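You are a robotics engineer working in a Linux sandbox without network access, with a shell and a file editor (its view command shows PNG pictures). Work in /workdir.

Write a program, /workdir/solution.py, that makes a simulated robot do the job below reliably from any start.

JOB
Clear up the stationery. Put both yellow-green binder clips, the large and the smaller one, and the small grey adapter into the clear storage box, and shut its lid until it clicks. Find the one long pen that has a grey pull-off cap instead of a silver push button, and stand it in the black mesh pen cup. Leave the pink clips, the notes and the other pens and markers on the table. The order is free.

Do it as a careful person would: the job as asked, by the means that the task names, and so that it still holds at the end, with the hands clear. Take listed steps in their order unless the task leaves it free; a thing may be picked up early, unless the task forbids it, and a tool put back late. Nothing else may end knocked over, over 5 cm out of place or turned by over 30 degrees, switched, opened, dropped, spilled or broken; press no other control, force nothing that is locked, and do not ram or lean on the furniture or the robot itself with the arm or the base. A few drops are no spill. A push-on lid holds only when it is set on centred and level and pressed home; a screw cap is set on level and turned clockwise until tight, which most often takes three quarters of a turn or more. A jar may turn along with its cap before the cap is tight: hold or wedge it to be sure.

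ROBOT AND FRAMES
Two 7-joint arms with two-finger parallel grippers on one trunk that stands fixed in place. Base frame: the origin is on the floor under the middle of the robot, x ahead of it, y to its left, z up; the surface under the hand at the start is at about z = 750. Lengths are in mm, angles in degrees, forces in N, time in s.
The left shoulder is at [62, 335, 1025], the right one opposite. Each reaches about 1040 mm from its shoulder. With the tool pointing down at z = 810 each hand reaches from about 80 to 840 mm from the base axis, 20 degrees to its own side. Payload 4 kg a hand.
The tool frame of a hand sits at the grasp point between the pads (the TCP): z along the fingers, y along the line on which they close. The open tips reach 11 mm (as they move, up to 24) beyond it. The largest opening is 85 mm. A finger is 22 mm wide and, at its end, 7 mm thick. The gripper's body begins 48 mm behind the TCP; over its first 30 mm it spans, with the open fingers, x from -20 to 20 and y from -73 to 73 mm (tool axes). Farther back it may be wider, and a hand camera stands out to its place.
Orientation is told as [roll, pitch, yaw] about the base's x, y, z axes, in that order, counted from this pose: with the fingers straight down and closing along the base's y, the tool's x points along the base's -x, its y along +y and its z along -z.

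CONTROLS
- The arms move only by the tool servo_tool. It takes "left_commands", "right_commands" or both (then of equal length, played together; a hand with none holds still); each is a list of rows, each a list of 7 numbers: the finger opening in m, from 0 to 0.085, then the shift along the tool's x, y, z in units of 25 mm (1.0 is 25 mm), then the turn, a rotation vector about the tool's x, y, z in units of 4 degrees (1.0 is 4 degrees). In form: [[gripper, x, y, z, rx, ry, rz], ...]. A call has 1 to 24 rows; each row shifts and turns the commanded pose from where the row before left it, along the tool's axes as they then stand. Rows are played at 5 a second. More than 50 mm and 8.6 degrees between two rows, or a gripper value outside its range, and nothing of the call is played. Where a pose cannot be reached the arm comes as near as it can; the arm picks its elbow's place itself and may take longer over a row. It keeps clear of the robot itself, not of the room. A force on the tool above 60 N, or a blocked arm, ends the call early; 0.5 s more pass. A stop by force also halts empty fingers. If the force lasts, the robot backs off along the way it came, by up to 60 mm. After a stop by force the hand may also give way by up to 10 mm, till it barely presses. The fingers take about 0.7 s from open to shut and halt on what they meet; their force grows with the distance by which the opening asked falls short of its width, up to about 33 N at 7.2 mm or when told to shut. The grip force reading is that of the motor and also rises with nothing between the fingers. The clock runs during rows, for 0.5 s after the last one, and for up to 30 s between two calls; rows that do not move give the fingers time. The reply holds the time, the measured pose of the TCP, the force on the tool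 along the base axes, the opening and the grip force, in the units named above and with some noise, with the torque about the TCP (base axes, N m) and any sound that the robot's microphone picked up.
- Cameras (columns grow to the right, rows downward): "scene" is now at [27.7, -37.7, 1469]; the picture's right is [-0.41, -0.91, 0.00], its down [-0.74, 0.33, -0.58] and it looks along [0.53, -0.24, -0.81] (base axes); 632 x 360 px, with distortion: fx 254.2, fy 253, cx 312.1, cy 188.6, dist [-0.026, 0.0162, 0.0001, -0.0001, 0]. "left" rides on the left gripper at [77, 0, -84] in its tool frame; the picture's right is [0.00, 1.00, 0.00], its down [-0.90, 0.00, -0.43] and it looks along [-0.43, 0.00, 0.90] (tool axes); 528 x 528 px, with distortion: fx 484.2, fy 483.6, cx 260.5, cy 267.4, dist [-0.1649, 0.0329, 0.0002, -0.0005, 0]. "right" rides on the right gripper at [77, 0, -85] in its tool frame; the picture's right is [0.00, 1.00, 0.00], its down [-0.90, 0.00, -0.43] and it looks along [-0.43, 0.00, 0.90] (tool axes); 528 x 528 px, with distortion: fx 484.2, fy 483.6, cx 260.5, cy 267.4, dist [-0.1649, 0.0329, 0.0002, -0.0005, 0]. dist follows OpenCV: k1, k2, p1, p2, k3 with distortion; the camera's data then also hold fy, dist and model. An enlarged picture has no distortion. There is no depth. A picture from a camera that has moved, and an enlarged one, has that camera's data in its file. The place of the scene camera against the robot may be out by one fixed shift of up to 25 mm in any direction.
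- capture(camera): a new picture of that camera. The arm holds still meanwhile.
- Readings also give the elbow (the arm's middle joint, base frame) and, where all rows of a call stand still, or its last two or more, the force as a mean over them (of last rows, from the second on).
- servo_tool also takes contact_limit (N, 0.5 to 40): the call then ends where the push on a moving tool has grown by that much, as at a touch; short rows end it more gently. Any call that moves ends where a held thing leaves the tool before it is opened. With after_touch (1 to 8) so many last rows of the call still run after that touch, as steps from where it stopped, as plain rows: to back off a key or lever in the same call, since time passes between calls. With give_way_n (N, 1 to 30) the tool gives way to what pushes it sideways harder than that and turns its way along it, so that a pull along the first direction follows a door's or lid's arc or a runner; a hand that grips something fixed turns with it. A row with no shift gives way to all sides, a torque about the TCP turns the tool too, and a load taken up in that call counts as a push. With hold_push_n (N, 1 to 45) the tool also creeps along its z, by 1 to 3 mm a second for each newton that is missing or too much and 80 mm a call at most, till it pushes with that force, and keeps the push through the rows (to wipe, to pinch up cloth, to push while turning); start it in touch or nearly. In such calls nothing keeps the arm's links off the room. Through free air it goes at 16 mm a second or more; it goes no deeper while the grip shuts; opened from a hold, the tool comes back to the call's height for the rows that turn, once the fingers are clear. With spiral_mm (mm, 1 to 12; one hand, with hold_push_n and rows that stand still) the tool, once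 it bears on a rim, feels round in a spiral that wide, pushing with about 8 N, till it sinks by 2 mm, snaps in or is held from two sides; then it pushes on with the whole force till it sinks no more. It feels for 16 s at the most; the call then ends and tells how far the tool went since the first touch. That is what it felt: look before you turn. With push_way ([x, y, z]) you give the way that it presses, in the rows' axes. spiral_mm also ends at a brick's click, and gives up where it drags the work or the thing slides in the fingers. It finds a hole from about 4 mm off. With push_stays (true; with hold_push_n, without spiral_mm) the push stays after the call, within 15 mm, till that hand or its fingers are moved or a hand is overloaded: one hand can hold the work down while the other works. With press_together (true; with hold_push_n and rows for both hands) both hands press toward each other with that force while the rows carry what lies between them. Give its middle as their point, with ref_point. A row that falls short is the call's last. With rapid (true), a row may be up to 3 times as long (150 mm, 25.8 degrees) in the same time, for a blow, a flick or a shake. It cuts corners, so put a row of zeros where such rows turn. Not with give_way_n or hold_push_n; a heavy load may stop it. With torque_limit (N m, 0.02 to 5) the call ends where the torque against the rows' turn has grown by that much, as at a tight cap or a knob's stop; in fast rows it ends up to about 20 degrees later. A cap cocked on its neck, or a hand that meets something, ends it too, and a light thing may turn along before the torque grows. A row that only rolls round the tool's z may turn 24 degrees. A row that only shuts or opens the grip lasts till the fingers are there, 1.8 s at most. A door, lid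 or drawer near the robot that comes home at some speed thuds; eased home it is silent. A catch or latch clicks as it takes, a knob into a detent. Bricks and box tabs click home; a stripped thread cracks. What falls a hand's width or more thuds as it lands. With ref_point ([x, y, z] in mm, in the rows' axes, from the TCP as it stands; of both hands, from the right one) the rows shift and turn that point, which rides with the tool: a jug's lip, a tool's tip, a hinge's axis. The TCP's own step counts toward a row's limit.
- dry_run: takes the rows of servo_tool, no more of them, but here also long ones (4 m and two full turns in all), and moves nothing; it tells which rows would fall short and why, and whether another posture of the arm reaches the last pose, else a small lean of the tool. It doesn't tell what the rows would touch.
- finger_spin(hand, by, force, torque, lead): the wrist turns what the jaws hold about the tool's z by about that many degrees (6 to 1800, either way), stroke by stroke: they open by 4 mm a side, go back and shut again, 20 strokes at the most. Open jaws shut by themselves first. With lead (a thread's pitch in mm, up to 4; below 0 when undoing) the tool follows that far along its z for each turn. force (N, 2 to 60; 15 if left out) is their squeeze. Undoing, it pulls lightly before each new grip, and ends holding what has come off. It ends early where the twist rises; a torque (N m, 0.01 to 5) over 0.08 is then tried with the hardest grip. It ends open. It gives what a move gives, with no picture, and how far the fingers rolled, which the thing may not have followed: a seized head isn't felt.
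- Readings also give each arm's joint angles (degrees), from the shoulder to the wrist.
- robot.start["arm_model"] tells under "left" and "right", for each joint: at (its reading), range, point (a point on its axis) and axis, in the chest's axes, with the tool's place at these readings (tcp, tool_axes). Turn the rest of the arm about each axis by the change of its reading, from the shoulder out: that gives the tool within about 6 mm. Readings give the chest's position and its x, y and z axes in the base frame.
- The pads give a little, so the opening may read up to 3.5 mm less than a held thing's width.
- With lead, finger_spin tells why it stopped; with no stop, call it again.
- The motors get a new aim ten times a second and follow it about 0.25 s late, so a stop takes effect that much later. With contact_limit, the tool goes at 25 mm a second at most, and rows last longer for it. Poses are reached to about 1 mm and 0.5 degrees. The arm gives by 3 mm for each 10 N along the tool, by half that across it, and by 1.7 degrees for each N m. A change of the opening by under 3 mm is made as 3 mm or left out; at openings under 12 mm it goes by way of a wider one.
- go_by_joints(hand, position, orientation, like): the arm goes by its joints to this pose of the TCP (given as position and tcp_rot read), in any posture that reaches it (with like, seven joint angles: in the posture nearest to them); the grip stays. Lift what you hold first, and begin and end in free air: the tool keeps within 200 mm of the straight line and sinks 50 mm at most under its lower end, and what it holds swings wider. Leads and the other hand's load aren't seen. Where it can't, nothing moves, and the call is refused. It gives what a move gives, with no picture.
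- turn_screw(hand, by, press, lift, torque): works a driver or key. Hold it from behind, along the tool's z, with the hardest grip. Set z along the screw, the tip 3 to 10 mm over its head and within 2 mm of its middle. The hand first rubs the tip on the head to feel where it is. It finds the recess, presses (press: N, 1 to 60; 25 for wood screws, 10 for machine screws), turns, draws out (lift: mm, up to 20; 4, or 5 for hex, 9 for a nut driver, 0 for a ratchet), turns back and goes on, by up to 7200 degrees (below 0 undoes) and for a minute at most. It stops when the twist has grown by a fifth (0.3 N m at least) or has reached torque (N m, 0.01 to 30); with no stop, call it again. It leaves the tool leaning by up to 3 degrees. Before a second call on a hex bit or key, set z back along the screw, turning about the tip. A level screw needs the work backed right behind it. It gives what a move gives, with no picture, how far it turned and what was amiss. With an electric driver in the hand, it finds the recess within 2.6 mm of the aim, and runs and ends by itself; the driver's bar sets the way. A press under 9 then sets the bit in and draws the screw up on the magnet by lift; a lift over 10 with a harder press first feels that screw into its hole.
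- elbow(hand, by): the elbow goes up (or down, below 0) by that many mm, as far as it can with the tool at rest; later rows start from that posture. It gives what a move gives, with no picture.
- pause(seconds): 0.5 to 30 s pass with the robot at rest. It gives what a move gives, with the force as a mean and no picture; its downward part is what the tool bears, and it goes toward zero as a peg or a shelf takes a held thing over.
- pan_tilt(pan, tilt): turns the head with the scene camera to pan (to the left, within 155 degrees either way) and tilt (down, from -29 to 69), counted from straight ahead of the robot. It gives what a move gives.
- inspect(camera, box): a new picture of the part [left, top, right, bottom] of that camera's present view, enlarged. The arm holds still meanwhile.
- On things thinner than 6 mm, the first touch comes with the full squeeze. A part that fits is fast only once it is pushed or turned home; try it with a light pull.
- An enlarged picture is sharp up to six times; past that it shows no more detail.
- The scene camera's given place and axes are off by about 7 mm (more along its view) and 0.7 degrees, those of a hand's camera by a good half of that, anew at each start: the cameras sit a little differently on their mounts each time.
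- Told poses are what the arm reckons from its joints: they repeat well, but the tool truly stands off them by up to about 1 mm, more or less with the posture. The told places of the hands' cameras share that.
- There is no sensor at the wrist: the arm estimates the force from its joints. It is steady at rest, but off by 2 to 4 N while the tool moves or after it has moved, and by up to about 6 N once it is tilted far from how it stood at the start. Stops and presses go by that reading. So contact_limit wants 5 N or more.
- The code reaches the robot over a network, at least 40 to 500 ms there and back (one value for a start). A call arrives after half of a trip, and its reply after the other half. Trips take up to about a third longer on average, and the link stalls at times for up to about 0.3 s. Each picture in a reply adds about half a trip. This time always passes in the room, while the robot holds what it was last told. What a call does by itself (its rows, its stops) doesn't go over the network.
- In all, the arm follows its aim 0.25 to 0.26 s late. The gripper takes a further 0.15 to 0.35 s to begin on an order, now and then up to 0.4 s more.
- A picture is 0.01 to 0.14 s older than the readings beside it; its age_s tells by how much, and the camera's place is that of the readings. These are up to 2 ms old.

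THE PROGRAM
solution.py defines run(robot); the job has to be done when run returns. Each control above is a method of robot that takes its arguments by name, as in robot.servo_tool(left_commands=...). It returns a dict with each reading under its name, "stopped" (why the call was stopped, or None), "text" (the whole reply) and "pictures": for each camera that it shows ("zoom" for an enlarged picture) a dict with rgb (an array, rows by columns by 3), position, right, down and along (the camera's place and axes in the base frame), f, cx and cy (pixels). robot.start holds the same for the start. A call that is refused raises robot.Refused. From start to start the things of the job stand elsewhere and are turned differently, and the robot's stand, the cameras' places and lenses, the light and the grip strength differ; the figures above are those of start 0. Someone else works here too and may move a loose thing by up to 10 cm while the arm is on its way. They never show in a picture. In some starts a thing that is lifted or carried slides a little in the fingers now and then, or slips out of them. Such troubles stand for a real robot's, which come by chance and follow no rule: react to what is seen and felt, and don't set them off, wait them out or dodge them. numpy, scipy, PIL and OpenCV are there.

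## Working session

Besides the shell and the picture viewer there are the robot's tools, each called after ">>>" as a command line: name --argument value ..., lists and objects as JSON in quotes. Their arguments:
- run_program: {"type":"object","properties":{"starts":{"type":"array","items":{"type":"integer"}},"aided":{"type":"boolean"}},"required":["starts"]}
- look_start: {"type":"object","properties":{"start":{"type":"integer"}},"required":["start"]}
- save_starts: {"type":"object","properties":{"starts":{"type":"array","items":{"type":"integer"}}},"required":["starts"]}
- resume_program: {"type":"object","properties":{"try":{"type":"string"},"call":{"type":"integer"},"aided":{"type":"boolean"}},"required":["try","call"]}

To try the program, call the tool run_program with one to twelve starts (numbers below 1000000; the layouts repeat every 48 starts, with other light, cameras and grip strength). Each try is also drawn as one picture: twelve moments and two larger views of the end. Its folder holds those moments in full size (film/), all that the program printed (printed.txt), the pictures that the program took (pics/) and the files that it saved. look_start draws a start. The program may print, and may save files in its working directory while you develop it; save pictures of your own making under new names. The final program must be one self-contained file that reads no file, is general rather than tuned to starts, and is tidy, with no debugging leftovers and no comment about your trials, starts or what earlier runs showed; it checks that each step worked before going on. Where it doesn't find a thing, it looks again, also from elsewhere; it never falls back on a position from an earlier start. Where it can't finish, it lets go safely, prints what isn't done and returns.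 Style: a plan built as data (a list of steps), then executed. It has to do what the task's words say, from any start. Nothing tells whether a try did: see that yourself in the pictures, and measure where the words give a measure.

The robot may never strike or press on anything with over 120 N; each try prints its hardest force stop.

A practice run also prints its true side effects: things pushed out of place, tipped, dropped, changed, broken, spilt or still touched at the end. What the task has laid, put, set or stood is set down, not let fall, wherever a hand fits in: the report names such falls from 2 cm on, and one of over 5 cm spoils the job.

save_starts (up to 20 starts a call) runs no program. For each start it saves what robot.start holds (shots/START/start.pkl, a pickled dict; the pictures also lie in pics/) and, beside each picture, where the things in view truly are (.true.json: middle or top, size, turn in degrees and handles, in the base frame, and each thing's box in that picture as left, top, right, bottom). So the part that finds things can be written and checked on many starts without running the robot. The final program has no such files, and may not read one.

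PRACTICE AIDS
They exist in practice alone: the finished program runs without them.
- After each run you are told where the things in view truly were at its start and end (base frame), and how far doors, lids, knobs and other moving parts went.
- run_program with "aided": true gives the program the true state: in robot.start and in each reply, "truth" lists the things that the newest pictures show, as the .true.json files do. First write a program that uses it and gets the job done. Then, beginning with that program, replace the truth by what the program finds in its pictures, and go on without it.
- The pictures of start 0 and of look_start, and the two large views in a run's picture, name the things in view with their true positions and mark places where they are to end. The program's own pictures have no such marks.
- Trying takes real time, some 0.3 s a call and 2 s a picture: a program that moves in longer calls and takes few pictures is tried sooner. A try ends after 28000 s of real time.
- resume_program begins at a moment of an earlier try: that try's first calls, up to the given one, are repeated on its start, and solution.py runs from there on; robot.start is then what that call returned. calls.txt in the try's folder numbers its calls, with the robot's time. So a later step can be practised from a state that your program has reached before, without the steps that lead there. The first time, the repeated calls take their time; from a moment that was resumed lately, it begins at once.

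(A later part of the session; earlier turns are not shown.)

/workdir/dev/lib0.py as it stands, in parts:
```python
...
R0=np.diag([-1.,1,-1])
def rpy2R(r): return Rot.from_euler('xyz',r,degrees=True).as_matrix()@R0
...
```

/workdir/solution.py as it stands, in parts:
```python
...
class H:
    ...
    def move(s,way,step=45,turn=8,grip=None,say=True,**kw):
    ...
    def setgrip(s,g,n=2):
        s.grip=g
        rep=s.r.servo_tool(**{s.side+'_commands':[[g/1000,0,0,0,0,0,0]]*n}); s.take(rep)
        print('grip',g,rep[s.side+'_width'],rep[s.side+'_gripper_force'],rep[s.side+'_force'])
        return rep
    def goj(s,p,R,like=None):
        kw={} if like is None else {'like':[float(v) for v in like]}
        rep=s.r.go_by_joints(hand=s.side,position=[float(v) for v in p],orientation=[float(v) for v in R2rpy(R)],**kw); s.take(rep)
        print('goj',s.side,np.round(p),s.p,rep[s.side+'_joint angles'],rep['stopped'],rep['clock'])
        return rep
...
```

```bash
cd /workdir; ls -R runs/003_start0 | head -60; cat runs/003_start0/calls.txt; cut -c1-900 runs/003_start0/printed.txt | head -80
```

```text
runs/003_start0:
calls.txt
film
film.png
pics
printed.txt
solution.py

runs/003_start0/film:
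00_0s.png
01_0s.png
02_6s.png
03_6s.png
04_13s.png
05_13s.png
06_18s.png
07_18s.png
08_33s.png
09_33s.png
10_33s.png
11_33s.png

runs/003_start0/pics:
000_left.json
000_left.png
000_right.json
000_right.png
000_scene.json
000_scene.png
009_right.json
009_right.png
010_zoom.json
010_zoom.png
013_zoom.json
013_zoom.png
014_zoom.json
014_zoom.png
1 4.5 s servo_tool
2 6.2 s pan_tilt
3 6.7 s dry_run
4 7.2 s dry_run
5 9.3 s servo_tool
6 12.5 s servo_tool
7 13.0 s capture
8 13.7 s inspect
9 18.1 s servo_tool
10 18.6 s inspect
11 19.3 s inspect
12 20.9 s pause
13 33.1 s go_by_joints
['Refused', 'start']
<class 'list'> ['large binder clip', 'storage box', 'medium binder clip', 'adapter', 'storage box lid', 'capped pen', 'pen cup', 'medium green clip jaw', 'black pen button', 'upper medium green clip handle', 'lower medium green clip handle', 'upper large green clip handle', 'lower large green clip handle', 'large green clip jaw', 'memo note', 'gel pen']
move left [ 350  450 1100] -> [ 349.6  450.3 1099.3] [-0.3, -0.3, 0.0] F [1.3, -0.3, 0.4] w 85.3 stop None t 4.5 real 3.0 [] {}
clock: 4.5
left_position: [349.6, 450.3, 1099.3]
left_tcp_rot: [-0.3, -0.3, 0.0]
left_force: [1.3, -0.3, 0.4]
left_ft_torque: [0.16, -0.12, -0.16]
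left_width: 85.3
left_gripper_force: 0.1
left_joint angles: [-92.8, 25.5, -100.2, 95.1, 24.9, 89.5, 171.4]
left_elbow: [38.0, 505.0, 1406.9]
right_position: [405.1, -219.0, 1143.5]
right_tcp_rot: [0.0, -0.1, -0.1]
right_force: [0.2, -0.1, -0.1]
right_ft_torque: [0.03, -0.03, 0.02]
right_width: 85.3
right_gripper_force: 0.0
right_joint angles: [-33.0, 15.8, -68.2, 80.2, 14.8, 93.6, 146.5]
right_elbow: [146.0, -397.1, 1431.0]
left joints allow a turn about the tool's z of: [40.0, -360.0]
chest position: [0.2, -0.0, 1024.7]
chest axes: [[1.0, 0.0, 0.0], [0.0, 1.0, 0.0], [0.0, 0.0, 1.0]]
head pan, tilt: [-24.2, 54.5]
dict_keys(['stopped', 'text', 'clock', 'left_position', 'left_tcp_rot', 'left_force', 'left_ft_torque', 'left_width', 'left_gripper_force', 'left_joint angles', 'left_elbow', 'right_position', 'right_tcp_rot', 'right_force', 'right_ft_torque', 'right_width', 'right_gripper_force', 'right_joint angles', 'right_elbow', "left joints allow a turn about the tool's z of", 'chest position', 'chest axes', 'head pan, tilt', 'truth', 'pictures'])
1.1536898612976074 clock: 6.2
left_position: [349.8, 449.8, 1099.0]
left_tcp_rot: [0.0, 0.0, 0.0]
left_force: [1.2, 0.4, 0.5]
left_ft_torque: [0.13, 0.05, -0.15]
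left_width: 85.3
left_gripper_force: 0.0
left_joint angles: [-92.4, 25.2, -99.8, 95.0, 24.8, 89.6, 171.4]
left_elbow: [40.0, 502.9, 1408.0]
right_position: [405.0, -218.8, 1143.5]
right_tcp_rot: [0.0, -0.1, -0.1]
right_force: [0.2, -0.1, -0.1]
right_ft_torque: [0.03, -0.05, 0.01]
right_width: 85.3
right_gripper_force: 0.2
right_joint angles: [-33.0, 15.8, -68.2, 80.2, 14.8, 93.6, 146.4]
right_elbow: [146.0, -397.1, 1431.0]
chest position: [0.2, -0.0, 1024.7]
chest axes: [[1.0, 0.0, 0.0], [0.0, 1.0, 0.0], [0.0, 0.0, 1.0]]
head pan, tilt: [-0.1, 54.9] []
0.6966981887817383 {'stopped': None, 'text': 'right hand would fall short: row 1, 2 (row 1: joint 6 at its end (1 is at the shoulder); short by 266.0 mm and 0.0 degrees; no clear posture reaches the last pose from here)', 'right hand would fall short': 'row 1, 2 (row 1: joint 6 at its end (1 is at the shoulder); short by 266.0 mm and 0.0 degrees; no clear posture reaches the last pose from here)', 'truth': [{'name': 'large binder clip', 'centre': [332.0, -43.0, 754.0], 'size': [21.0, 32.0, 10.0], 'yaw': 98.0, 'tilt': 4, 'foot_top_z': [749.0, 760.0]}, {'name': 'storage box', 'centre': [717.0, -109.0, 798.0], 'size': [149.0, 222.0, 95.0], 'yaw': 41.0, 'tilt': 0, 'foot_top_z': [750.0, 845.0]}, {'name': 'medium binder clip', 'centre': [421.0, -16.0, 753.0], 'size': [17.0, 25.0, 7.0], 'yaw': -85.0, 'tilt': 3, 'foot_top_z': [749.0, 757.0]}, {'name': 'adapter', 'centre': [294.0, -317.0, 756.0],
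0.808570384979248 {'stopped': None, 'text': 'right hand would fall short: row 2 (row 2: joint 6, 7 at its end (1 is at the shoulder); short by 1.0 mm and 50.0 degrees; another posture of the arm reaches the last pose)', 'right hand would fall short': 'row 2 (row 2: joint 6, 7 at its end (1 is at the shoulder); short by 1.0 mm and 50.0 degrees; another posture of the arm reaches the last pose)', 'truth': [{'name': 'large binder clip', 'centre': [332.0, -43.0, 754.0], 'size': [21.0, 32.0, 10.0], 'yaw': 98.0, 'tilt': 4, 'foot_top_z': [749.0, 760.0]}, {'name': 'storage box', 'centre': [717.0, -109.0, 798.0], 'size': [149.0, 222.0, 95.0], 'yaw': 41.0, 'tilt': 0, 'foot_top_z': [750.0, 845.0]}, {'name': 'medium binder clip', 'centre': [421.0, -16.0, 753.0], 'size': [17.0, 25.0, 7.0], 'yaw': -85.0, 'tilt': 3, 'foot_top_z': [749.0, 757.0]}, {'name': 'adapter', 'centre': [294.0, -317.0, 756.0], 's
move right [ 420 -185  900] -> [ 419.8 -184.   899.6] [-0.1, 0.0, 0.0] F [0.7, 0.5, -0.4] w 85.3 stop None t 9.3 real 1.4 [] {}
move right [ 700 -109 1000] -> [ 700.1 -110.1  999.9] [0.0, -0.1, -0.2] F [0.3, -0.2, -0.3] w 85.3 stop None t 12.5 real 2.1 [] {}
1.3331563472747803 taken ['right']
0.9691987037658691 1.69 times; it has an f, cx and cy of its own {'position': array([ 622.6, -109.7, 1084.6]), 'right': array([ 2.7e-03,  1.0e+00, -6.0e-04]), 'down': array([ 0.9017, -0.0021,  0.4325]), 'along': array([ 0.4325, -0.0017, -0.9017]), 'f': 820.7, 'cx': 282.8, 'cy': 295.6, 'age_s': 0.032, 'rgb': (528, 528, 3)}
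move right [ 350 -450 1100] -> [ 351.5 -451.  1101.6] [0.0, -0.2, 0.6] F [-0.4, 0.4, -0.4] w 85.3 stop None t 18.1 real 2.8 [] {}
0.9947946071624756 2.36 times; it has an f, cx and cy of its own {'position': array([ 3.5200e+01, -1.0000e-01,  1.4684e+03]), 'right': array([-0.0014, -1.    ,  0.    ]), 'down': array([-0.8182,  0.0011, -0.5749]), 'along': array([ 5.749e-01, -8.000e-04, -8.182e-01]), 'f': 599.0, 'cx': 306.5, 'cy': 258.9, 'age_s': 0.023, 'rgb': (357, 632, 3)}
0.9712390899658203 1.21 times; it has an f, cx and cy of its own {'position': array([ 3.5300e+01, -1.0000e-01,  1.4684e+03]), 'right': array([-0.0014, -1.    ,  0.    ]), 'down': array([-0.8182,  0.0011, -0.5749]), 'along': array([ 5.749e-01, -8.000e-04, -8.182e-01]), 'f': 308.7, 'cx': 311.0, 'cy': 183.1, 'age_s': 0.037, 'rgb': (357, 632, 3)}
0.8357391357421875 clock: 20.9
left_position: [350.1, 449.5, 1099.3]
left_tcp_rot: [0.0, 0.0, 0.0]
left_force: [0.2, 0.3, 0.6]
left_mean force: [0.2, 0.53, 0.65]
left_ft_torque: [0.16, -0.12, -0.07]
left_width: 85.3
left_gripper_force: 0.1
left_joint angles: [-92.4, 25.2, -99.9, 95.0, 24.8, 89.6, 171.4]
left_elbow: [40.0, 502.9, 1408.0]
right_position: [351.6, -451.3, 1101.5]
right_tcp_rot: [-0.1, 0.0, 0.4]
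right_force: [-0.6, -0.4, -0.1]
right_mean force: [-0.7, -0.33, -0.12]
right_ft_torque: [0.11, -0.1, 0.1]
right_width: 85.3
right_gripper_force: 0.1
right_joint angles: [-92.9, 23.0, -97.4, 94.3, 22.8, 88.9, 174.9]
right_elbow: [39.1, -488.1, 1415.0]
chest position: [0.2, -0.0, 1024.7]
chest axes: [[1.0, 0.0, 0.0], [0.0, 1.0, 0.0], [0.0, 0.0, 1.0]]
head pan, tilt: [-0.1, 54.9]
goj right [ 400 -300 1050] [ 400.  -300.  1050.5] [-117.0, -40.7, -72.5, 98.9, -38.6, 94.2, -43.9] None 33.1
6.6269190311431885
```

View /workdir/runs/003_start0/film.png

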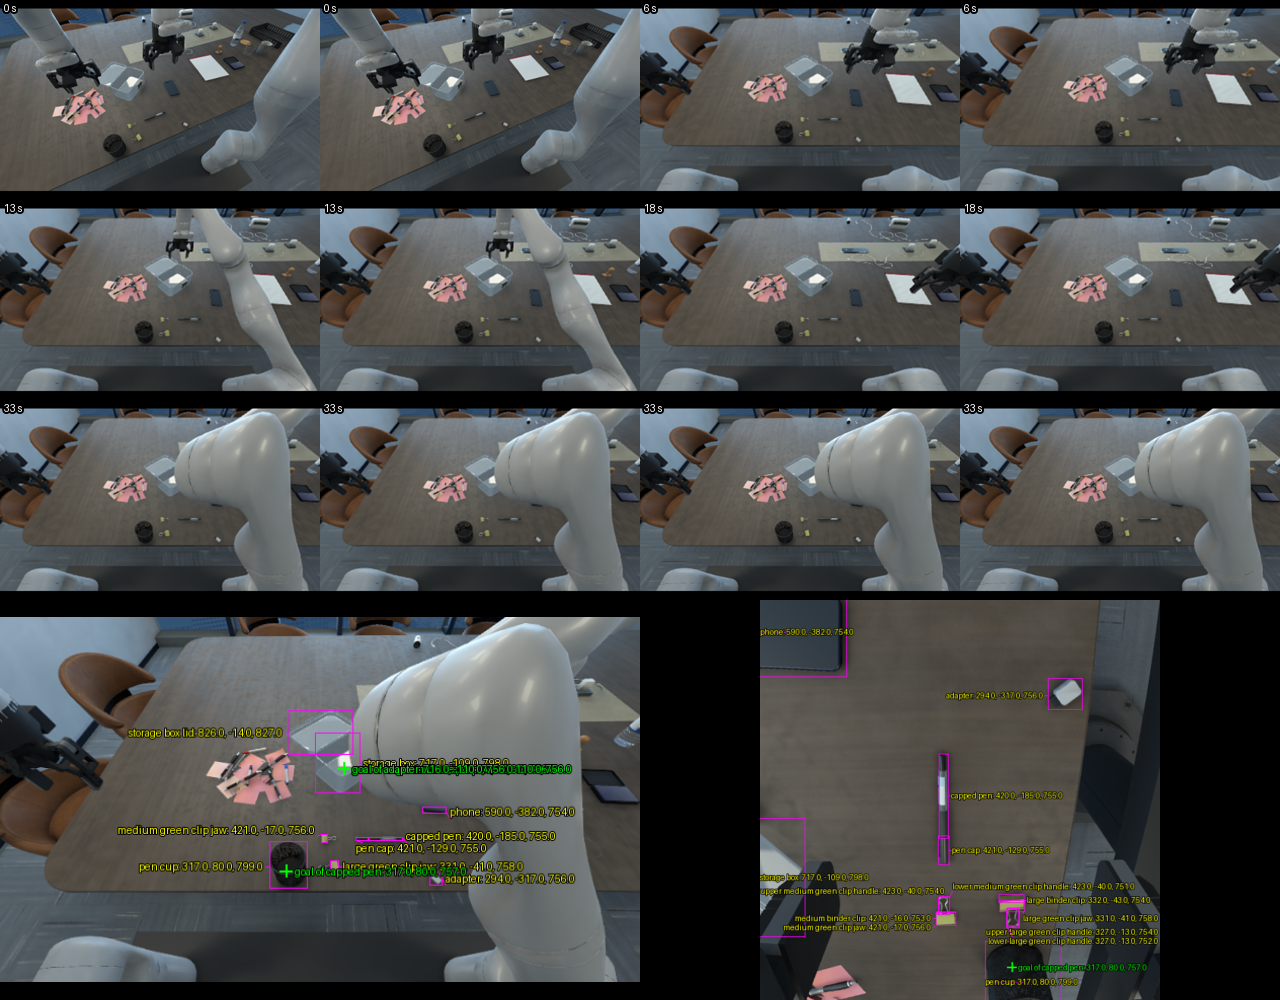

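```bash
cd /workdir; python3 -c "
import cv2,numpy as np
d='runs/003_start0/pics/'
a=cv2.imread(d+'009_right.png');b=cv2.imread(d+'010_zoom.png');c=cv2.imread(d+'013_zoom.png');e=cv2.imread(d+'014_zoom.png')
top=np.zeros((528,1264,3),np.uint8); top[:,:528]=a; top[:,600:1128]=b
cv2.imwrite('viz/a.png',np.vstack([top,np.hstack([c,e])]))
"; cat runs/003_start0/pics/010_zoom.json
```

```text
{"position": [622.6, -109.7, 1084.6], "right": [0.0027, 1.0, -0.0006], "down": [0.9017, -0.0021, 0.4325], "along": [0.4325, -0.0017, -0.9017], "f": 820.7, "cx": 282.8, "cy": 295.6, "age_s": 0.032}
```

View /workdir/viz/a.png

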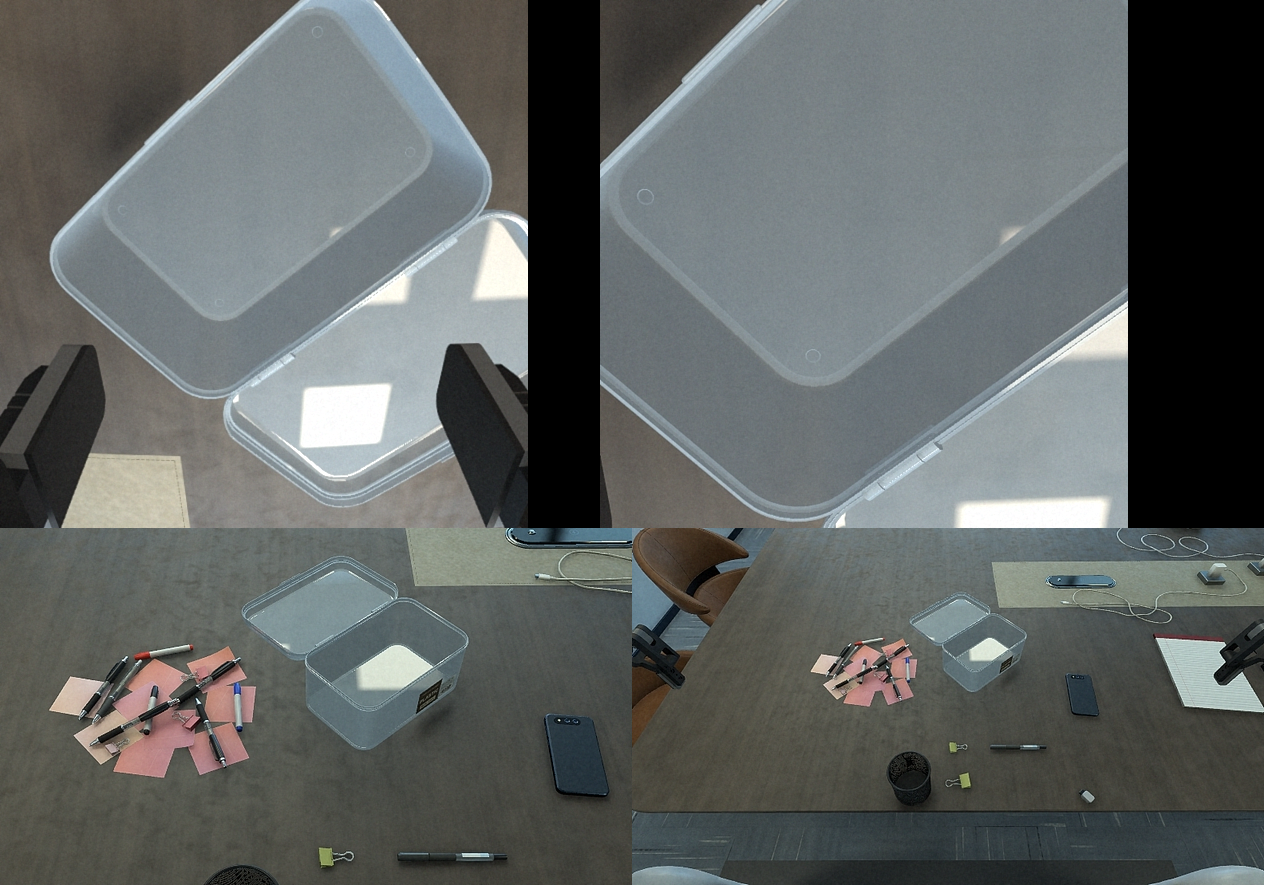

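```bash
cd /workdir; cat > dev/kin0.py <<'E'
def skew(a): return np.array([[0,-a[2],a[1]],[a[2],0,-a[0]],[-a[1],a[0],0.]])
class Kin:
    def __init__(s,start,side):
        m=start['arm_model'][side]; C=np.array(start['chest axes']).T; c=np.array(start['chest position'])
        s.at=np.array(m['at']); s.lim=np.array(m['range']); s.pt=np.array(m['point'])@C.T+c
        ax=np.array(m['axis'])@C.T; s.ax=ax/np.linalg.norm(ax,axis=1)[:,None]
        s.p0=C@np.array(m['tcp'])+c; s.R0=Rot.from_matrix(C@np.array(m['tool_axes']).T).as_matrix()
        s.K=np.array([skew(a) for a in s.ax]); s.K2=s.K@s.K
    def fk(s,q):
        q=np.atleast_2d(q); n=len(q); d=np.radians(q-s.at)
        R=np.tile(np.eye(3),(n,1,1)); t=np.zeros((n,3)); P=np.zeros((n,7,3)); A=np.zeros((n,7,3))
        for i in range(7):
            P[:,i]=R@s.pt[i]+t; A[:,i]=R@s.ax[i]
            E=np.eye(3)+np.sin(d[:,i])[:,None,None]*s.K[i]+(1-np.cos(d[:,i]))[:,None,None]*s.K2[i]
            R=R@E; t=P[:,i]-R@s.pt[i]
        return R@s.p0+t,R@s.R0,P,A
    def ik(s,p,R,q,it=40):
        q=np.array(np.atleast_2d(q),float); p=np.atleast_2d(p); R=R.reshape(-1,3,3)
        for k in range(it):
            pp,RR,P,A=s.fk(q)
            e=np.hstack([(p-pp)/300,Rot.from_matrix(R@RR.transpose(0,2,1)).as_rotvec()])
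            J=np.concatenate([np.cross(A,pp[:,None]-P)/300,A],2).transpose(0,2,1).copy(); J[:,:,2]*=0.0
            dq=(J.transpose(0,2,1)@np.linalg.solve(J@J.transpose(0,2,1)+1e-3*np.eye(6),e[...,None]))[...,0]
            q+=np.degrees(dq*np.minimum(1,0.4/(np.abs(dq).max(1,keepdims=True)+1e-9)))
        q=(q+180)%360-180
        return q,np.linalg.norm(e,axis=1)
def toolR(az,tilt,spin):
    "fingers lean by tilt from straight down toward azimuth az; spin=0: camera on the upper side"
    return (Rot.from_euler('ZYZ',[az,-tilt,spin+180],degrees=True).as_matrix())@R0
E
cat dev/lib0.py dev/kin0.py > dev/l.py; cat > dev/t1.py <<'E'
from l import *
np.set_printoptions(precision=1,suppress=True,linewidth=150)
st=pickle.load(open('../shots/0/start.pkl','rb'))
print(np.round(toolR(0,30,0),2))
for side in('left','right'):
    K=Kin(st,side)
    p,R,P,A=K.fk(np.zeros(7)); print(side,p,R[0],P[0],A[0],sep='\n')
    for tgt in [(500,335,800),(500,0,800),(500,-335,800)]:
      for yaw in (90,180,270):
        q,e=K.ik(np.array(tgt),rpy2R([0,0,yaw]),[0,40,0,80,0,60,0]); print(tgt,yaw,q,e)
print(Kin(st,'right').fk([-117.0, -40.7, -72.5, 98.9, -38.6, 94.2, -43.9])[0])
print(Kin(st,'left').fk([-92.4, 25.2, -99.9, 95.0, 24.8, 89.6, 171.4])[0])
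E
cd dev; python3 t1.py
```

```text
[[ 0.9 -0.   0.5]
 [-0.  -1.   0. ]
 [ 0.5 -0.  -0.9]]
left
[[  60.1  328.6 2069.3]]
[[-1. -0. -0.]
 [ 0. -1. -0.]
 [-0. -0.  1.]]
[[  60.3  330.   896.3]
 [  60.2  335.4 1024.7]
 [  60.2  341.7 1235.1]
 [  60.2  335.4 1445.4]
 [  60.2  329.  1653.9]
 [  60.2  328.8 1759.8]
 [  60.2  328.6 1927.3]]
[[ 0.  0. -1.]
 [ 0.  1.  0.]
 [-0.  0.  1.]
 [ 0.  1. -0.]
 [-0.  0.  1.]
 [ 0.  1.  0.]
 [-0. -0.  1.]]
(500, 335, 800) 90 [[ -0.8  36.8   0.  106.5   0.   36.7  90.8]] [0.]
(500, 335, 800) 180 [[ -0.8  36.8   0.  106.5   0.   36.7   0.8]] [0.]
(500, 335, 800) 270 [[ -0.8  36.8   0.  106.5   0.   36.7 -89.2]] [0.]
(500, 0, 800) 90 [[36.7 47.1  0.  82.7  0.  50.2 53.3]] [0.]
(500, 0, 800) 180 [[ 36.7  47.1   0.   82.7   0.   50.2 -36.7]] [0.]
(500, 0, 800) 270 [[  36.7   47.1    0.    82.7    0.    50.2 -126.7]] [0.]
(500, -335, 800) 90 [[ 56.4  90.9   0.  -16.3  -0.  103.9  33.6]] [0.2]
(500, -335, 800) 180 [[ 56.4  90.9   0.  -16.3  -0.  103.9 -56.4]] [0.2]
(500, -335, 800) 270 [[  56.4   90.6    0.   -15.7   -0.   103.6 -146.4]] [0.2]
right
[[  60.1 -328.5 2069.3]]
[[-1. -0. -0.]
 [ 0. -1.  0.]
 [-0.  0.  1.]]
[[  60.1 -330.   896.3]
 [  60.1 -335.4 1024.7]
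 [  60.2 -341.8 1235.1]
 [  60.1 -335.3 1445.4]
 [  60.2 -329.  1653.8]
 [  60.1 -328.8 1759.8]
 [  60.1 -328.5 1927.3]]
[[ 0.  0.  1.]
 [ 0.  1.  0.]
 [-0.  0. -1.]
 [ 0.  1. -0.]
 [ 0. -0. -1.]
 [ 0.  1. -0.]
 [ 0. -0. -1.]]
(500, 335, 800) 90 [[  56.4   90.6    0.   -15.7   -0.   103.6 -146.4]] [0.2]
(500, 335, 800) 180 [[ 56.4  90.9   0.  -16.3  -0.  103.9 -56.4]] [0.2]
(500, 335, 800) 270 [[ 56.4  90.9   0.  -16.3  -0.  103.9  33.6]] [0.2]
(500, 0, 800) 90 [[  36.8   47.1    0.    82.7   -0.    50.2 -126.7]] [0.]
(500, 0, 800) 180 [[ 36.7  47.1   0.   82.7  -0.   50.2 -36.7]] [0.]
(500, 0, 800) 270 [[36.7 47.2  0.  82.7 -0.  50.2 53.3]] [0.]
(500, -335, 800) 90 [[ -0.8  36.8   0.  106.5   0.   36.7 -89.2]] [0.]
(500, -335, 800) 180 [[ -0.8  36.8   0.  106.5   0.   36.7   0.8]] [0.]
(500, -335, 800) 270 [[ -0.8  36.8   0.  106.5   0.   36.7  90.8]] [0.]
[[ 400.2 -300.1 1050.3]]
[[ 350.4  449.1 1099.4]]
```

```bash
cd /workdir; cat dev/l.py - > solution.py <<'E'
def tr(rep,*names):
    T={t['name']:t for t in rep['truth']}
    return [T.get(n) for n in names]
def run(robot):
    L,A=H(robot,'left'),H(robot,'right')
    K=Kin(robot.start,'right')
    box,lid=tr(robot.start,'storage box','storage box lid')
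    c=np.array(box['centre']); yaw=box['yaw']; u=np.array([np.cos(np.radians(yaw)),np.sin(np.radians(yaw)),0]); z=np.array([0,0,1.])
    piv=np.array(lid['pivot'])
    L.move([([300,500,1100],rpy2R([0,0,30]))])
    robot.pan_tilt(pan=-15,tilt=55)
    def pt(phi,r,h):
        a=np.radians(phi); return piv+r*(-np.cos(a)*u+np.sin(a)*z)+h*(np.sin(a)*u+np.cos(a)*z)
    def state(tag):
        rep=robot.capture(camera='scene'); b,l=tr(rep,'storage box','storage box lid')
        print('   ',tag,'box',b and (b['centre'],b['yaw'],b['tilt']),'lid',l and l['now'])
    R=toolR(yaw+180,45,0)
    A.setgrip(0)
    p=pt(182,190,50)
    q,e=K.ik(p+[0,0,200],R,[30,30,0,100,0,20,0]); print(q,e)
    A.goj(p+[0,0,200],R,like=q[0])
    A.move([(p,R)]); state('pre'); robot.capture(camera='right')
    tip=lambda P,R:P-24*R[:,2]
    A.move([(tip(pt(182,130,62),R),R)],step=10); state('under')
    for phi in (170,155,140,120):
        A.move([(tip(pt(phi,125,50),R),R)],step=10); state(phi)
    A.move([(tip(pt(135,125,50),R),R)],step=10); state('back 135')
    robot.pause(seconds=2); state('wait')
    for phi in (120,105):
        A.move([(tip(pt(phi,125,35),R),R)],step=10); state(phi)
    for phi in (90,80,70,60,45,30):
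        A.move([(tip(pt(phi,125,26),R),R)],step=10); state(phi); print(A.rep['text'].split('\n')[-1])
    R2=toolR(yaw+180,0,0)
    A.move([(tip(pt(0,130,120),R2),R2)]); state('above')
    rep=A.move([(tip(pt(0,130,0),R2),R2)],contact_limit=6); state('touch'); print(rep['text'])
    rep=A.move([(A.p-[0,0,15],R2)],contact_limit=30); state('press'); print([l for l in rep['text'].split('\n') if not l.startswith(('left','right','chest'))])
    A.move([(A.p+[0,0,100],R2)]); state('end'); robot.capture(camera='right')
E
```

```text
(no output)
```

>>> run_program --starts '[16]' --aided true

```text
start 16: the program ran to its end; ended at 80 s after 46 calls; force stops 0; side effects: none; picture: runs/004_start16/film.png
truly, at the start (base frame, mm): storage box middle [593.0, -179.0, 798.0], turned 170.0 degrees; medium binder clip middle [335.0, -70.0, 753.0], turned -168.0 degrees; adapter middle [377.0, -351.0, 756.0], turned 112.0 degrees; storage box lid middle [450.0, -153.0, 827.0], turned to 182.3 degrees (shut 0.0, open 182.0); capped pen middle [420.0, -235.0, 755.0], turned 0.0 degrees; pen cup middle [400.0, 307.0, 799.0], turned -60.0 degrees; pen cap middle [421.0, -179.0, 755.0], turned 0.0 degrees; black pen button middle [572.0, 78.0, 756.0], slid to -0.0 (shut 0.0, open 7.0); memo note middle [607.0, 93.0, 750.0], its own corners [[588.0, 43.0, 750.0], [657.0, 74.0, 750.0], [627.0, 143.0, 750.0], [557.0, 113.0, 750.0]], 100% lying open; medium green clip jaw middle [334.0, -70.0, 756.0], turned to -0.0 degrees (shut 0.0, open 36.0); gel pen middle [638.0, 108.0, 755.0], turned 113.0 degrees; upper medium green clip handle middle [312.0, -75.0, 754.0], turned to -0.0 degrees (shut 0.0, open 163.0); lower medium green clip handle middle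 [312.0, -75.0, 751.0], turned to -0.0 degrees (shut 0.0, open 163.0); memo note middle [596.0, 195.0, 750.0], its own corners [[628.0, 152.0, 750.0], [639.0, 227.0, 750.0], [564.0, 239.0, 750.0], [553.0, 164.0, 750.0]], 100% lying open; large green clip jaw middle [293.0, 194.0, 758.0], turned to -0.0 degrees (shut 0.0, open 36.0); medium pink clip jaw middle [654.0, 135.0, 756.0], turned to -0.0 degrees (shut 0.0, open 36.0)
truly, at the end (base frame, mm): storage box middle [597.0, -179.0, 798.0], turned 170.0 degrees; medium binder clip middle [335.0, -70.0, 753.0], turned -168.0 degrees; adapter middle [377.0, -351.0, 756.0], turned 112.0 degrees; storage box lid middle [599.0, -180.0, 855.0], turned to -0.0 degrees (shut 0.0, open 182.0); capped pen middle [420.0, -235.0, 755.0], turned 0.0 degrees; pen cup middle [400.0, 307.0, 799.0], turned -60.0 degrees; pen cap middle [421.0, -179.0, 755.0], turned 0.0 degrees; blue marker middle [682.0, 65.0, 755.0], turned -84.0 degrees; phone middle [590.0, -432.0, 754.0], turned 84.0 degrees; marker cap middle [721.0, 69.0, 756.0], turned -84.0 degrees; memo note middle [696.0, 80.0, 750.0], its own corners [[735.0, 117.0, 750.0], [659.0, 119.0, 750.0], [657.0, 43.0, 750.0], [733.0, 41.0, 750.0]], 100% lying open; black pen button middle [572.0, 78.0, 756.0], slid to -0.0 (shut 0.0, open 7.0); memo note middle [607.0, 93.0, 750.0], its own corners [[588.0, 43.0, 750.0], [657.0, 74.0, 750.0], [627.0, 143.0, 750.0], [557.0, 113.0, 750.0]], 100% lying open; gel pen middle [638.0, 108.0, 755.0], turned 113.0 degrees; black pen button middle [787.0, 73.0, 756.0], slid to -0.0 (shut 0.0, open 7.0); gel pen middle [736.0, 125.0, 756.0], turned 46.0 degrees
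truly, parts that move: storage box lid turns from 0 (shut) to 182 (open) degrees: 182.3 at the start, -0 to 182.3 on the way, -0 at the end; black pen button slides from 0 (shut) to 7 (open) mm: -0 at the start, -0 to -0 on the way, -0 at the end; medium green clip jaw turns from 0 (shut) to 36 (open) degrees: -0 at the start, -0 to -0 on the way, -0 at the end; upper medium green clip handle turns from 0 (shut) to 163 (open) degrees: -0 at the start, -0 to -0 on the way, -0 at the end; lower medium green clip handle turns from 0 (shut) to 163 (open) degrees: -0 at the start, -0 to -0 on the way, -0 at the end; large green clip jaw turns from 0 (shut) to 36 (open) degrees: -0 at the start, -0 to -0 on the way, -0 at the end; medium pink clip jaw turns from 0 (shut) to 36 (open) degrees: -0 at the start, -0 to -0 on the way, -0 at the end; upper large green clip handle turns from 0 (shut) to 162 (open) degrees: -0 at the start, -0 to -0 on the way, -0 at the end
.0 stop None t 60.5 real 1.9 [] {}
    60 box ([597.0, -179.0, 798.0], 170.0, 0) lid 64.4
head pan, tilt: [-15.0, 55.1]
move right [ 574.2 -175.2  966.7] -> [ 574.1 -175.   966.1] [0.5, 45.1, 170.3] F [0.5, 1.2, -0.7] w 0.0 stop None t 63.1 real 2.4 [] {}
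    45 box ([597.0, -179.0, 798.0], 170.0, 0) lid 2.8
head pan, tilt: [-15.0, 55.1]
move right [ 599.1 -179.6  945. ] -> [ 599.3 -179.9  945.1] [-0.1, 45.1, 170.2] F [-0.1, 1.1, -2.2] w 0.0 stop None t 65.4 real 1.6 [] {}
    30 box ([597.0, -179.0, 798.0], 170.0, 0) lid 2.8
head pan, tilt: [-15.0, 55.1]
move right [ 650.  -188.6  987. ] -> [ 649.3 -187.7  986.7] [-0.2, -0.2, 170.0] F [-1.2, 1.1, 0.2] w 0.0 stop None t 68.3 real 2.2 [] {}
    above box ([597.0, -179.0, 798.0], 170.0, 0) lid 2.8
move right [ 650.  -188.6  867. ] -> [ 650.  -188.6  888.7] [-0.1, 0.0, 169.9] F [-0.3, -1.7, 1.7] w 0.0 stop stopped in row 3 (right hand): the force on the tool changed by as much as was asked; the commanded pose now lies on the row's line, as far along as the tool got t 74.4 real 5.1 [] {}
    touch box ([597.0, -179.0, 798.0], 170.0, 0) lid 2.4
clock: 74.4
left_position: [299.8, 499.6, 1099.4]
left_tcp_rot: [0.1, 0.0, 30.1]
left_force: [1.3, 0.5, 0.3]
left_ft_torque: [-0.01, 0.04, 0.15]
left_width: 85.0
left_gripper_force: 0.1
left_joint angles: [34.9, -9.3, 61.1, 100.6, 8.2, 84.0, 175.0]
left_elbow: [14.1, 373.0, 1441.1]
right_position: [650.0, -188.6, 888.7]
right_tcp_rot: [-0.1, 0.0, 169.9]
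right_force: [-0.3, -1.7, 1.7]
right_ft_torque: [0.3, -0.05, 0.07]
right_width: 0.0
right_gripper_force: 17.8
right_joint angles: [-12.2, 69.7, -81.7, 60.9, 68.2, 92.8, -57.9]
right_elbow: [441.0, -422.9, 1177.1]
right joints allow a turn about the tool's z of: [170.0, -230.0]
chest position: [0.0, 0.1, 1024.6]
chest axes: [[1.0, 0.0, 0.0], [0.0, 1.0, 0.0], [0.0, 0.0, 1.0]]
head pan, tilt: [-15.0, 55.1]
stopped in row 3 (right hand): the force on the tool changed by as much as was asked; the commanded pose now lies on the row's line, as far along as the tool got
move right [ 650.  -188.6  873.7] -> [ 650.1 -188.7  882.5] [-0.2, 0.1, 169.9] F [-3.6, -4.1, 16.4] w 0.0 stop None t 76.6 real 2.5 [] {'heard': 'click'}
    press box ([597.0, -179.0, 798.0], 170.0, 0) lid -0.0
['clock: 76.6', 'head pan, tilt: [-15.0, 55.1]', 'heard: click']
move right [ 650.1 -188.7  982.5] -> [ 650.6 -187.8  973.2] [0.3, 0.0, 169.9] F [0.0, 0.2, -1.5] w 0.0 stop None t 78.9 real 2.3 [] {}
    end box ([597.0, -179.0, 798.0], 170.0, 0) lid -0.0
```

```bash
cd /workdir; head -42 runs/004_start16/printed.txt | cut -c1-200 | grep -v "^head"; ls runs/004_start16/pics | grep png | tr '\n' ' '; cat > dev/sheet.py <<'E'
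import sys,glob,cv2,numpy as np
# usage: sheet.py out cols scale crop(x0,y0,x1,y1|-) files...
out,cols,sc,crop=sys.argv[1],int(sys.argv[2]),float(sys.argv[3]),sys.argv[4]
ims=[]
for f in sys.argv[5:]:
    im=cv2.imread(f)
    if crop!='-':
        a=[int(v) for v in crop.split(',')]; im=im[a[1]:a[3],a[0]:a[2]]
    im=cv2.resize(im,None,fx=sc,fy=sc,interpolation=cv2.INTER_AREA if sc<1 else cv2.INTER_CUBIC)
    p=f.split('/'); lab=(p[1] if len(p)>2 else '')+' '+p[-1][:-4]
    cv2.putText(im,lab,(3,13),0,0.42,(0,255,255),1); ims.append(im)
h=max(i.shape[0] for i in ims); w=max(i.shape[1] for i in ims)
rows=(len(ims)+cols-1)//cols
S=np.zeros((rows*h,cols*w,3),np.uint8)
for k,i in enumerate(ims): S[k//cols*h:k//cols*h+i.shape[0],k%cols*w:k%cols*w+i.shape[1]]=i
cv2.imwrite(out,S)
E
python3 dev/sheet.py viz/a.png 4 1.4 200,40,460,250 $(ls runs/004_start16/pics/*scene.png | tail -n +2 | head -16)
```

```text
move left [ 300  500 1100] -> [ 299.8  499.6 1099.3] [0.0, 0.1, 30.0] F [0.9, -0.9, -0.2] w 85.0 stop None t 3.7 real 2.6 [] {}
grip 0 0.0 22.5 [1.5, 0.5, 0.3]
[[  75.09320311    5.14236838    0.          134.13644138   59.46129261
    54.8745583  -127.36802311]] [1.45787212e-15]
goj right [ 337. -133.  986.] [ 337.1 -133.8  986.5] [70.1, 5.3, -5.2, 134.0, 59.7, 55.3, -127.3] None 23.5
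move right [ 336.7 -133.3  786.4] -> [ 336.4 -132.1  844.9] [-0.1, 45.0, 169.9] F [-0.3, 0.6, -0.5] w 0.0 stop None t 26.2 real 2.8 [] {}
    pre box ([593.0, -179.0, 798.0], 170.0, 0) lid 182.3
move right [ 379.5 -140.9  793.5] -> [ 379.8 -141.4  793. ] [0.1, 44.8, 169.8] F [0.1, 0.5, -0.2] w 0.0 stop None t 30.5 real 2.8 [] {}
    under box ([593.0, -179.0, 798.0], 170.0, 0) lid 182.3
move right [ 375.5 -140.2  832.4] -> [ 374.4 -139.6  833.3] [-0.1, 44.9, 169.9] F [-0.5, 2.3, -0.9] w 0.0 stop None t 33.0 real 2.0 [] {}
    170 box ([595.0, -179.0, 798.0], 169.0, 0) lid 173.7
move right [ 372.9 -139.7  867.5] -> [ 373.5 -139.3  867.5] [-0.1, 44.9, 169.8] F [0.4, 2.4, -1.7] w 0.0 stop None t 35.4 real 2.6 [] {}
    155 box ([595.0, -179.0, 798.0], 170.0, 0) lid 162.1
move right [ 379.3 -140.8  902. ] -> [ 379.3 -140.8  901.6] [0.0, 45.3, 170.4] F [0.6, 1.1, -0.7] w 0.0 stop None t 37.7 real 3.0 [] {}
    140 box ([596.0, -179.0, 798.0], 170.0, 0) lid 149.4
move right [ 401.1 -144.7  943.2] -> [ 401.  -145.2  943. ] [0.2, 44.7, 170.0] F [-0.2, 0.2, -2.8] w 0.0 stop None t 40.3 real 2.9 [] {}
    120 box ([596.0, -179.0, 798.0], 170.0, 0) lid 131.2
move right [ 383.4 -141.6  913. ] -> [ 383.8 -141.4  912.3] [0.3, 45.4, 170.1] F [0.8, 0.8, -1.4] w 0.0 stop None t 42.7 real 2.4 [] {}
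    back 135 box ([596.0, -179.0, 798.0], 170.0, 0) lid 144.9
    wait box ([596.0, -179.0, 798.0], 170.0, 0) lid 144.8
move right [ 413.9 -146.9  950.7] -> [ 414.4 -147.6  952. ] [0.2, 44.8, 170.0] F [0.7, 0.6, -0.2] w 0.0 stop None t 48.9 real 3.2 [] {}
    120 box ([597.0, -179.0, 798.0], 170.0, 0) lid 124.4
move right [ 440.1 -151.6  971.7] -> [ 439.7 -150.6  971.6] [-0.5, 44.9, 169.6] F [-1.3, 0.6, -1.4] w 0.0 stop None t 51.4 real 2.7 [] {}
    105 box ([597.0, -179.0, 798.0], 170.0, 0) lid 110.6
move right [ 479.7 -158.5  985. ] -> [ 479.9 -159.1  984.6] [-0.5, 44.8, 170.1] F [-0.4, 3.5, -1.0] w 0.0 stop None t 54.0 real 2.7 [] {}
    90 box ([597.0, -179.0, 798.0], 170.0, 0) lid 92.3
move right [ 501.4 -162.4  987.6] -> [ 501.4 -162.6  987.9] [0.3, 45.3, 170.2] F [-1.7, 2.3, 0.1] w 0.0 stop None t 56.2 real 1.9 [] {}
    80 box ([597.0, -179.0, 798.0], 170.0, 0) lid 83.0
move right [ 523.3 -166.2  986.3] -> [ 523.5 -165.9  986.3] [0.4, 44.8, 170.2] F [1.0, 2.6, -0.5] w 0.0 stop None t 58.4 real 1.8 [] {}
    70 box ([597.0, -179.0, 798.0], 170.0, 0) lid 73.6
move right [ 544.7 -170.   981.2] -> [ 544.6 -170.4  981.1] [-0.3, 45.2, 169.7] F [2.2, 3.0, 0.5] w 0.0 stop None t 60.5 real 1.9 [] {}
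    60 box ([597.0, -179.0, 798.0], 170.0, 0) lid 64.4
move right [ 574.2 -175.2  966.7] -> [ 574.1 -175.   966.1] [0.5, 45.1, 170.3] F [0.5, 1.2, -0.7] w 0.0 stop None t 63.1 real 2.4 [] {}
    45 box ([597.0, -179.0, 798.0], 170.0, 0) lid 2.8
move right [ 599.1 -179.6  945. ] -> [ 599.3 -179.9  945.1] [-0.1, 45.1, 170.2] F [-0.1, 1.1, -2.2] w 0.0 stop None t 65.4 real 1.6 [] {}
    30 box ([597.0, -179.0, 798.0], 170.0, 0) lid 2.8
000_left.png 000_right.png 000_scene.png 008_scene.png 009_right.png 011_scene.png 013_scene.png 015_scene.png 017_scene.png 019_scene.png 021_scene.png 023_scene.png 025_scene.png 027_scene.png 029_scene.png 031_scene.png 033_scene.png 035_scene.png 037_scene.png 039_scene.png 041_scene.png 044_scene.png 046_scene.png 048_scene.png 049_right.png 
```

View /workdir/viz/a.png

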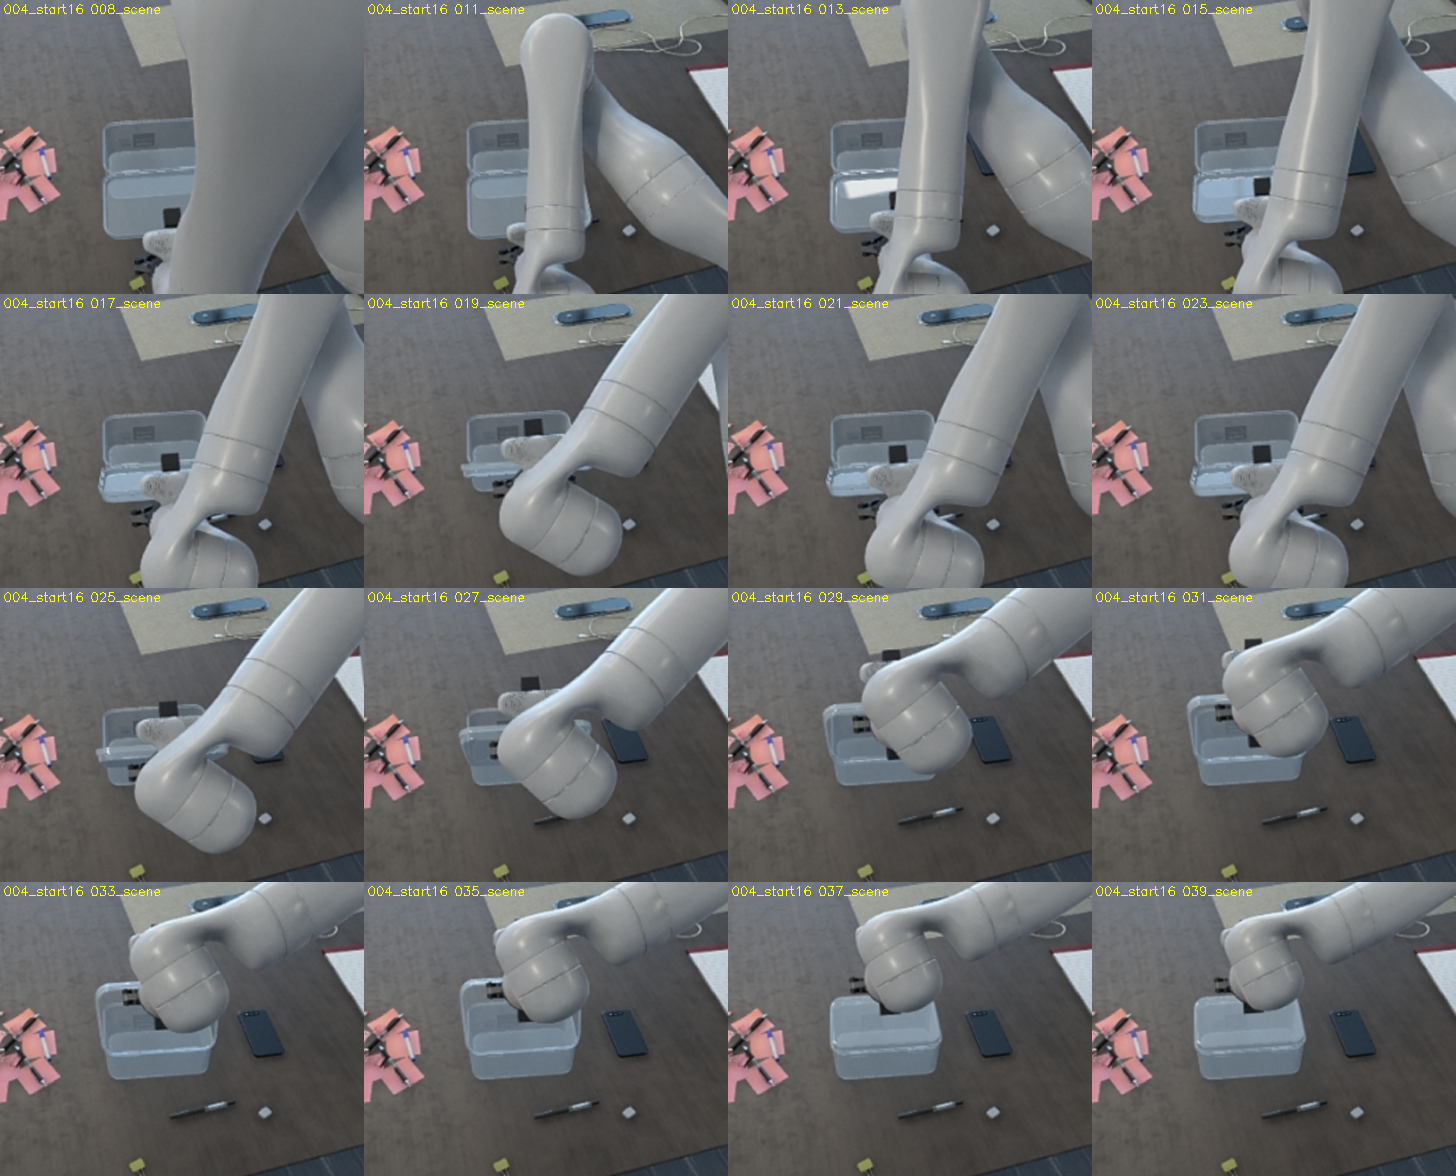

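```bash
cd /workdir; cat dev/l.py - > solution.py <<'E'
def look(A,K,cam,target,spin=0,az=None,grip=None):
    "put the hand camera at cam looking at target"
    cam=np.array(cam,float); d=np.array(target,float)-cam; d/=np.linalg.norm(d)
    a=np.degrees(np.arctan2(d[1],d[0])) if az is None else az; t=np.degrees(np.arccos(-d[2]))
    R=toolR(a,t,spin)@Rot.from_euler('y',25.5,degrees=True).as_matrix()
    p=cam-R@np.array([77,0,-84.])
    return p,R
def go(A,K,p,R):
    S=K.pt[1]; az=np.degrees(np.arctan2(p[1]-S[1],p[0]-S[0]))*K.ax[0][2]
    q,e=K.ik(p,R,[az,30,0,100,0,30,0]); print(np.round(q),e)
    A.goj(p,R,like=q[0])
def run(robot):
    L,A=H(robot,'left'),H(robot,'right')
    KL,KR=Kin(robot.start,'left'),Kin(robot.start,'right')
    D=rpy2R([0,0,180])
    go(L,KL,np.array([400,400,1100.]),D)
    go(A,KR,np.array([500,-200,1000.]),D)
    # view the right hand from its side with the left camera
    p,R=look(L,KL,[530,170,1130],[530,-200,1080]); go(L,KL,p,R)
    for g in (85,32,0):
        A.setgrip(g,4); robot.capture(camera='left')
    robot.inspect(camera='left',box=[150,150,378,378])
    A.move([(A.p,rpy2R([0,0,270]))])
    for g in (0,32,85):
        A.setgrip(g,4); robot.capture(camera='left')
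    go(L,KL,np.array([400,400,1100.]),D)
    for g in (85,60,40,20,0):
        A.setgrip(g,4); robot.capture(camera='right')
    A.setgrip(60,4)
    for xy in ([420,-180],[294,-317],[332,-43],[421,-16]):
        A.move([(np.array([*xy,900.]),rpy2R([0,0,190])),(np.array([*xy,860.]),rpy2R([0,0,190]))]); robot.capture(camera='right')
        robot.inspect(camera='right',box=[180,150,340,310] if xy[0]!=420 else [80,50,440,410])
        A.move([(np.array([*xy,900.]),rpy2R([0,0,190]))])
    A.move([(np.array([400,-400,1100.]),D)])
    L.move([(np.array([660,240,950.]),D)]); robot.capture(camera='left')
    L.move([(np.array([317,80,960.]),D)]); robot.capture(camera='left')
    L.move([(np.array([400,400,1100.]),D)])
    # the box seen along its hinge
    c=np.array([717,-109,798.]); u=np.array([np.cos(np.radians(41)),np.sin(np.radians(41)),0]); v=np.array([-u[1],u[0],0])
    p,R=look(A,KR,c-330*u+[0,0,190],c); A.move([(p+[0,0,100],R),(p,R)]); robot.capture(camera='right')
    p,R=look(L,KL,c+70*u+380*v+[0,0,170],c+70*u); L.move([(p+[0,0,100],R),(p,R)]); robot.capture(camera='left')
E
```

```text
(no output)
```

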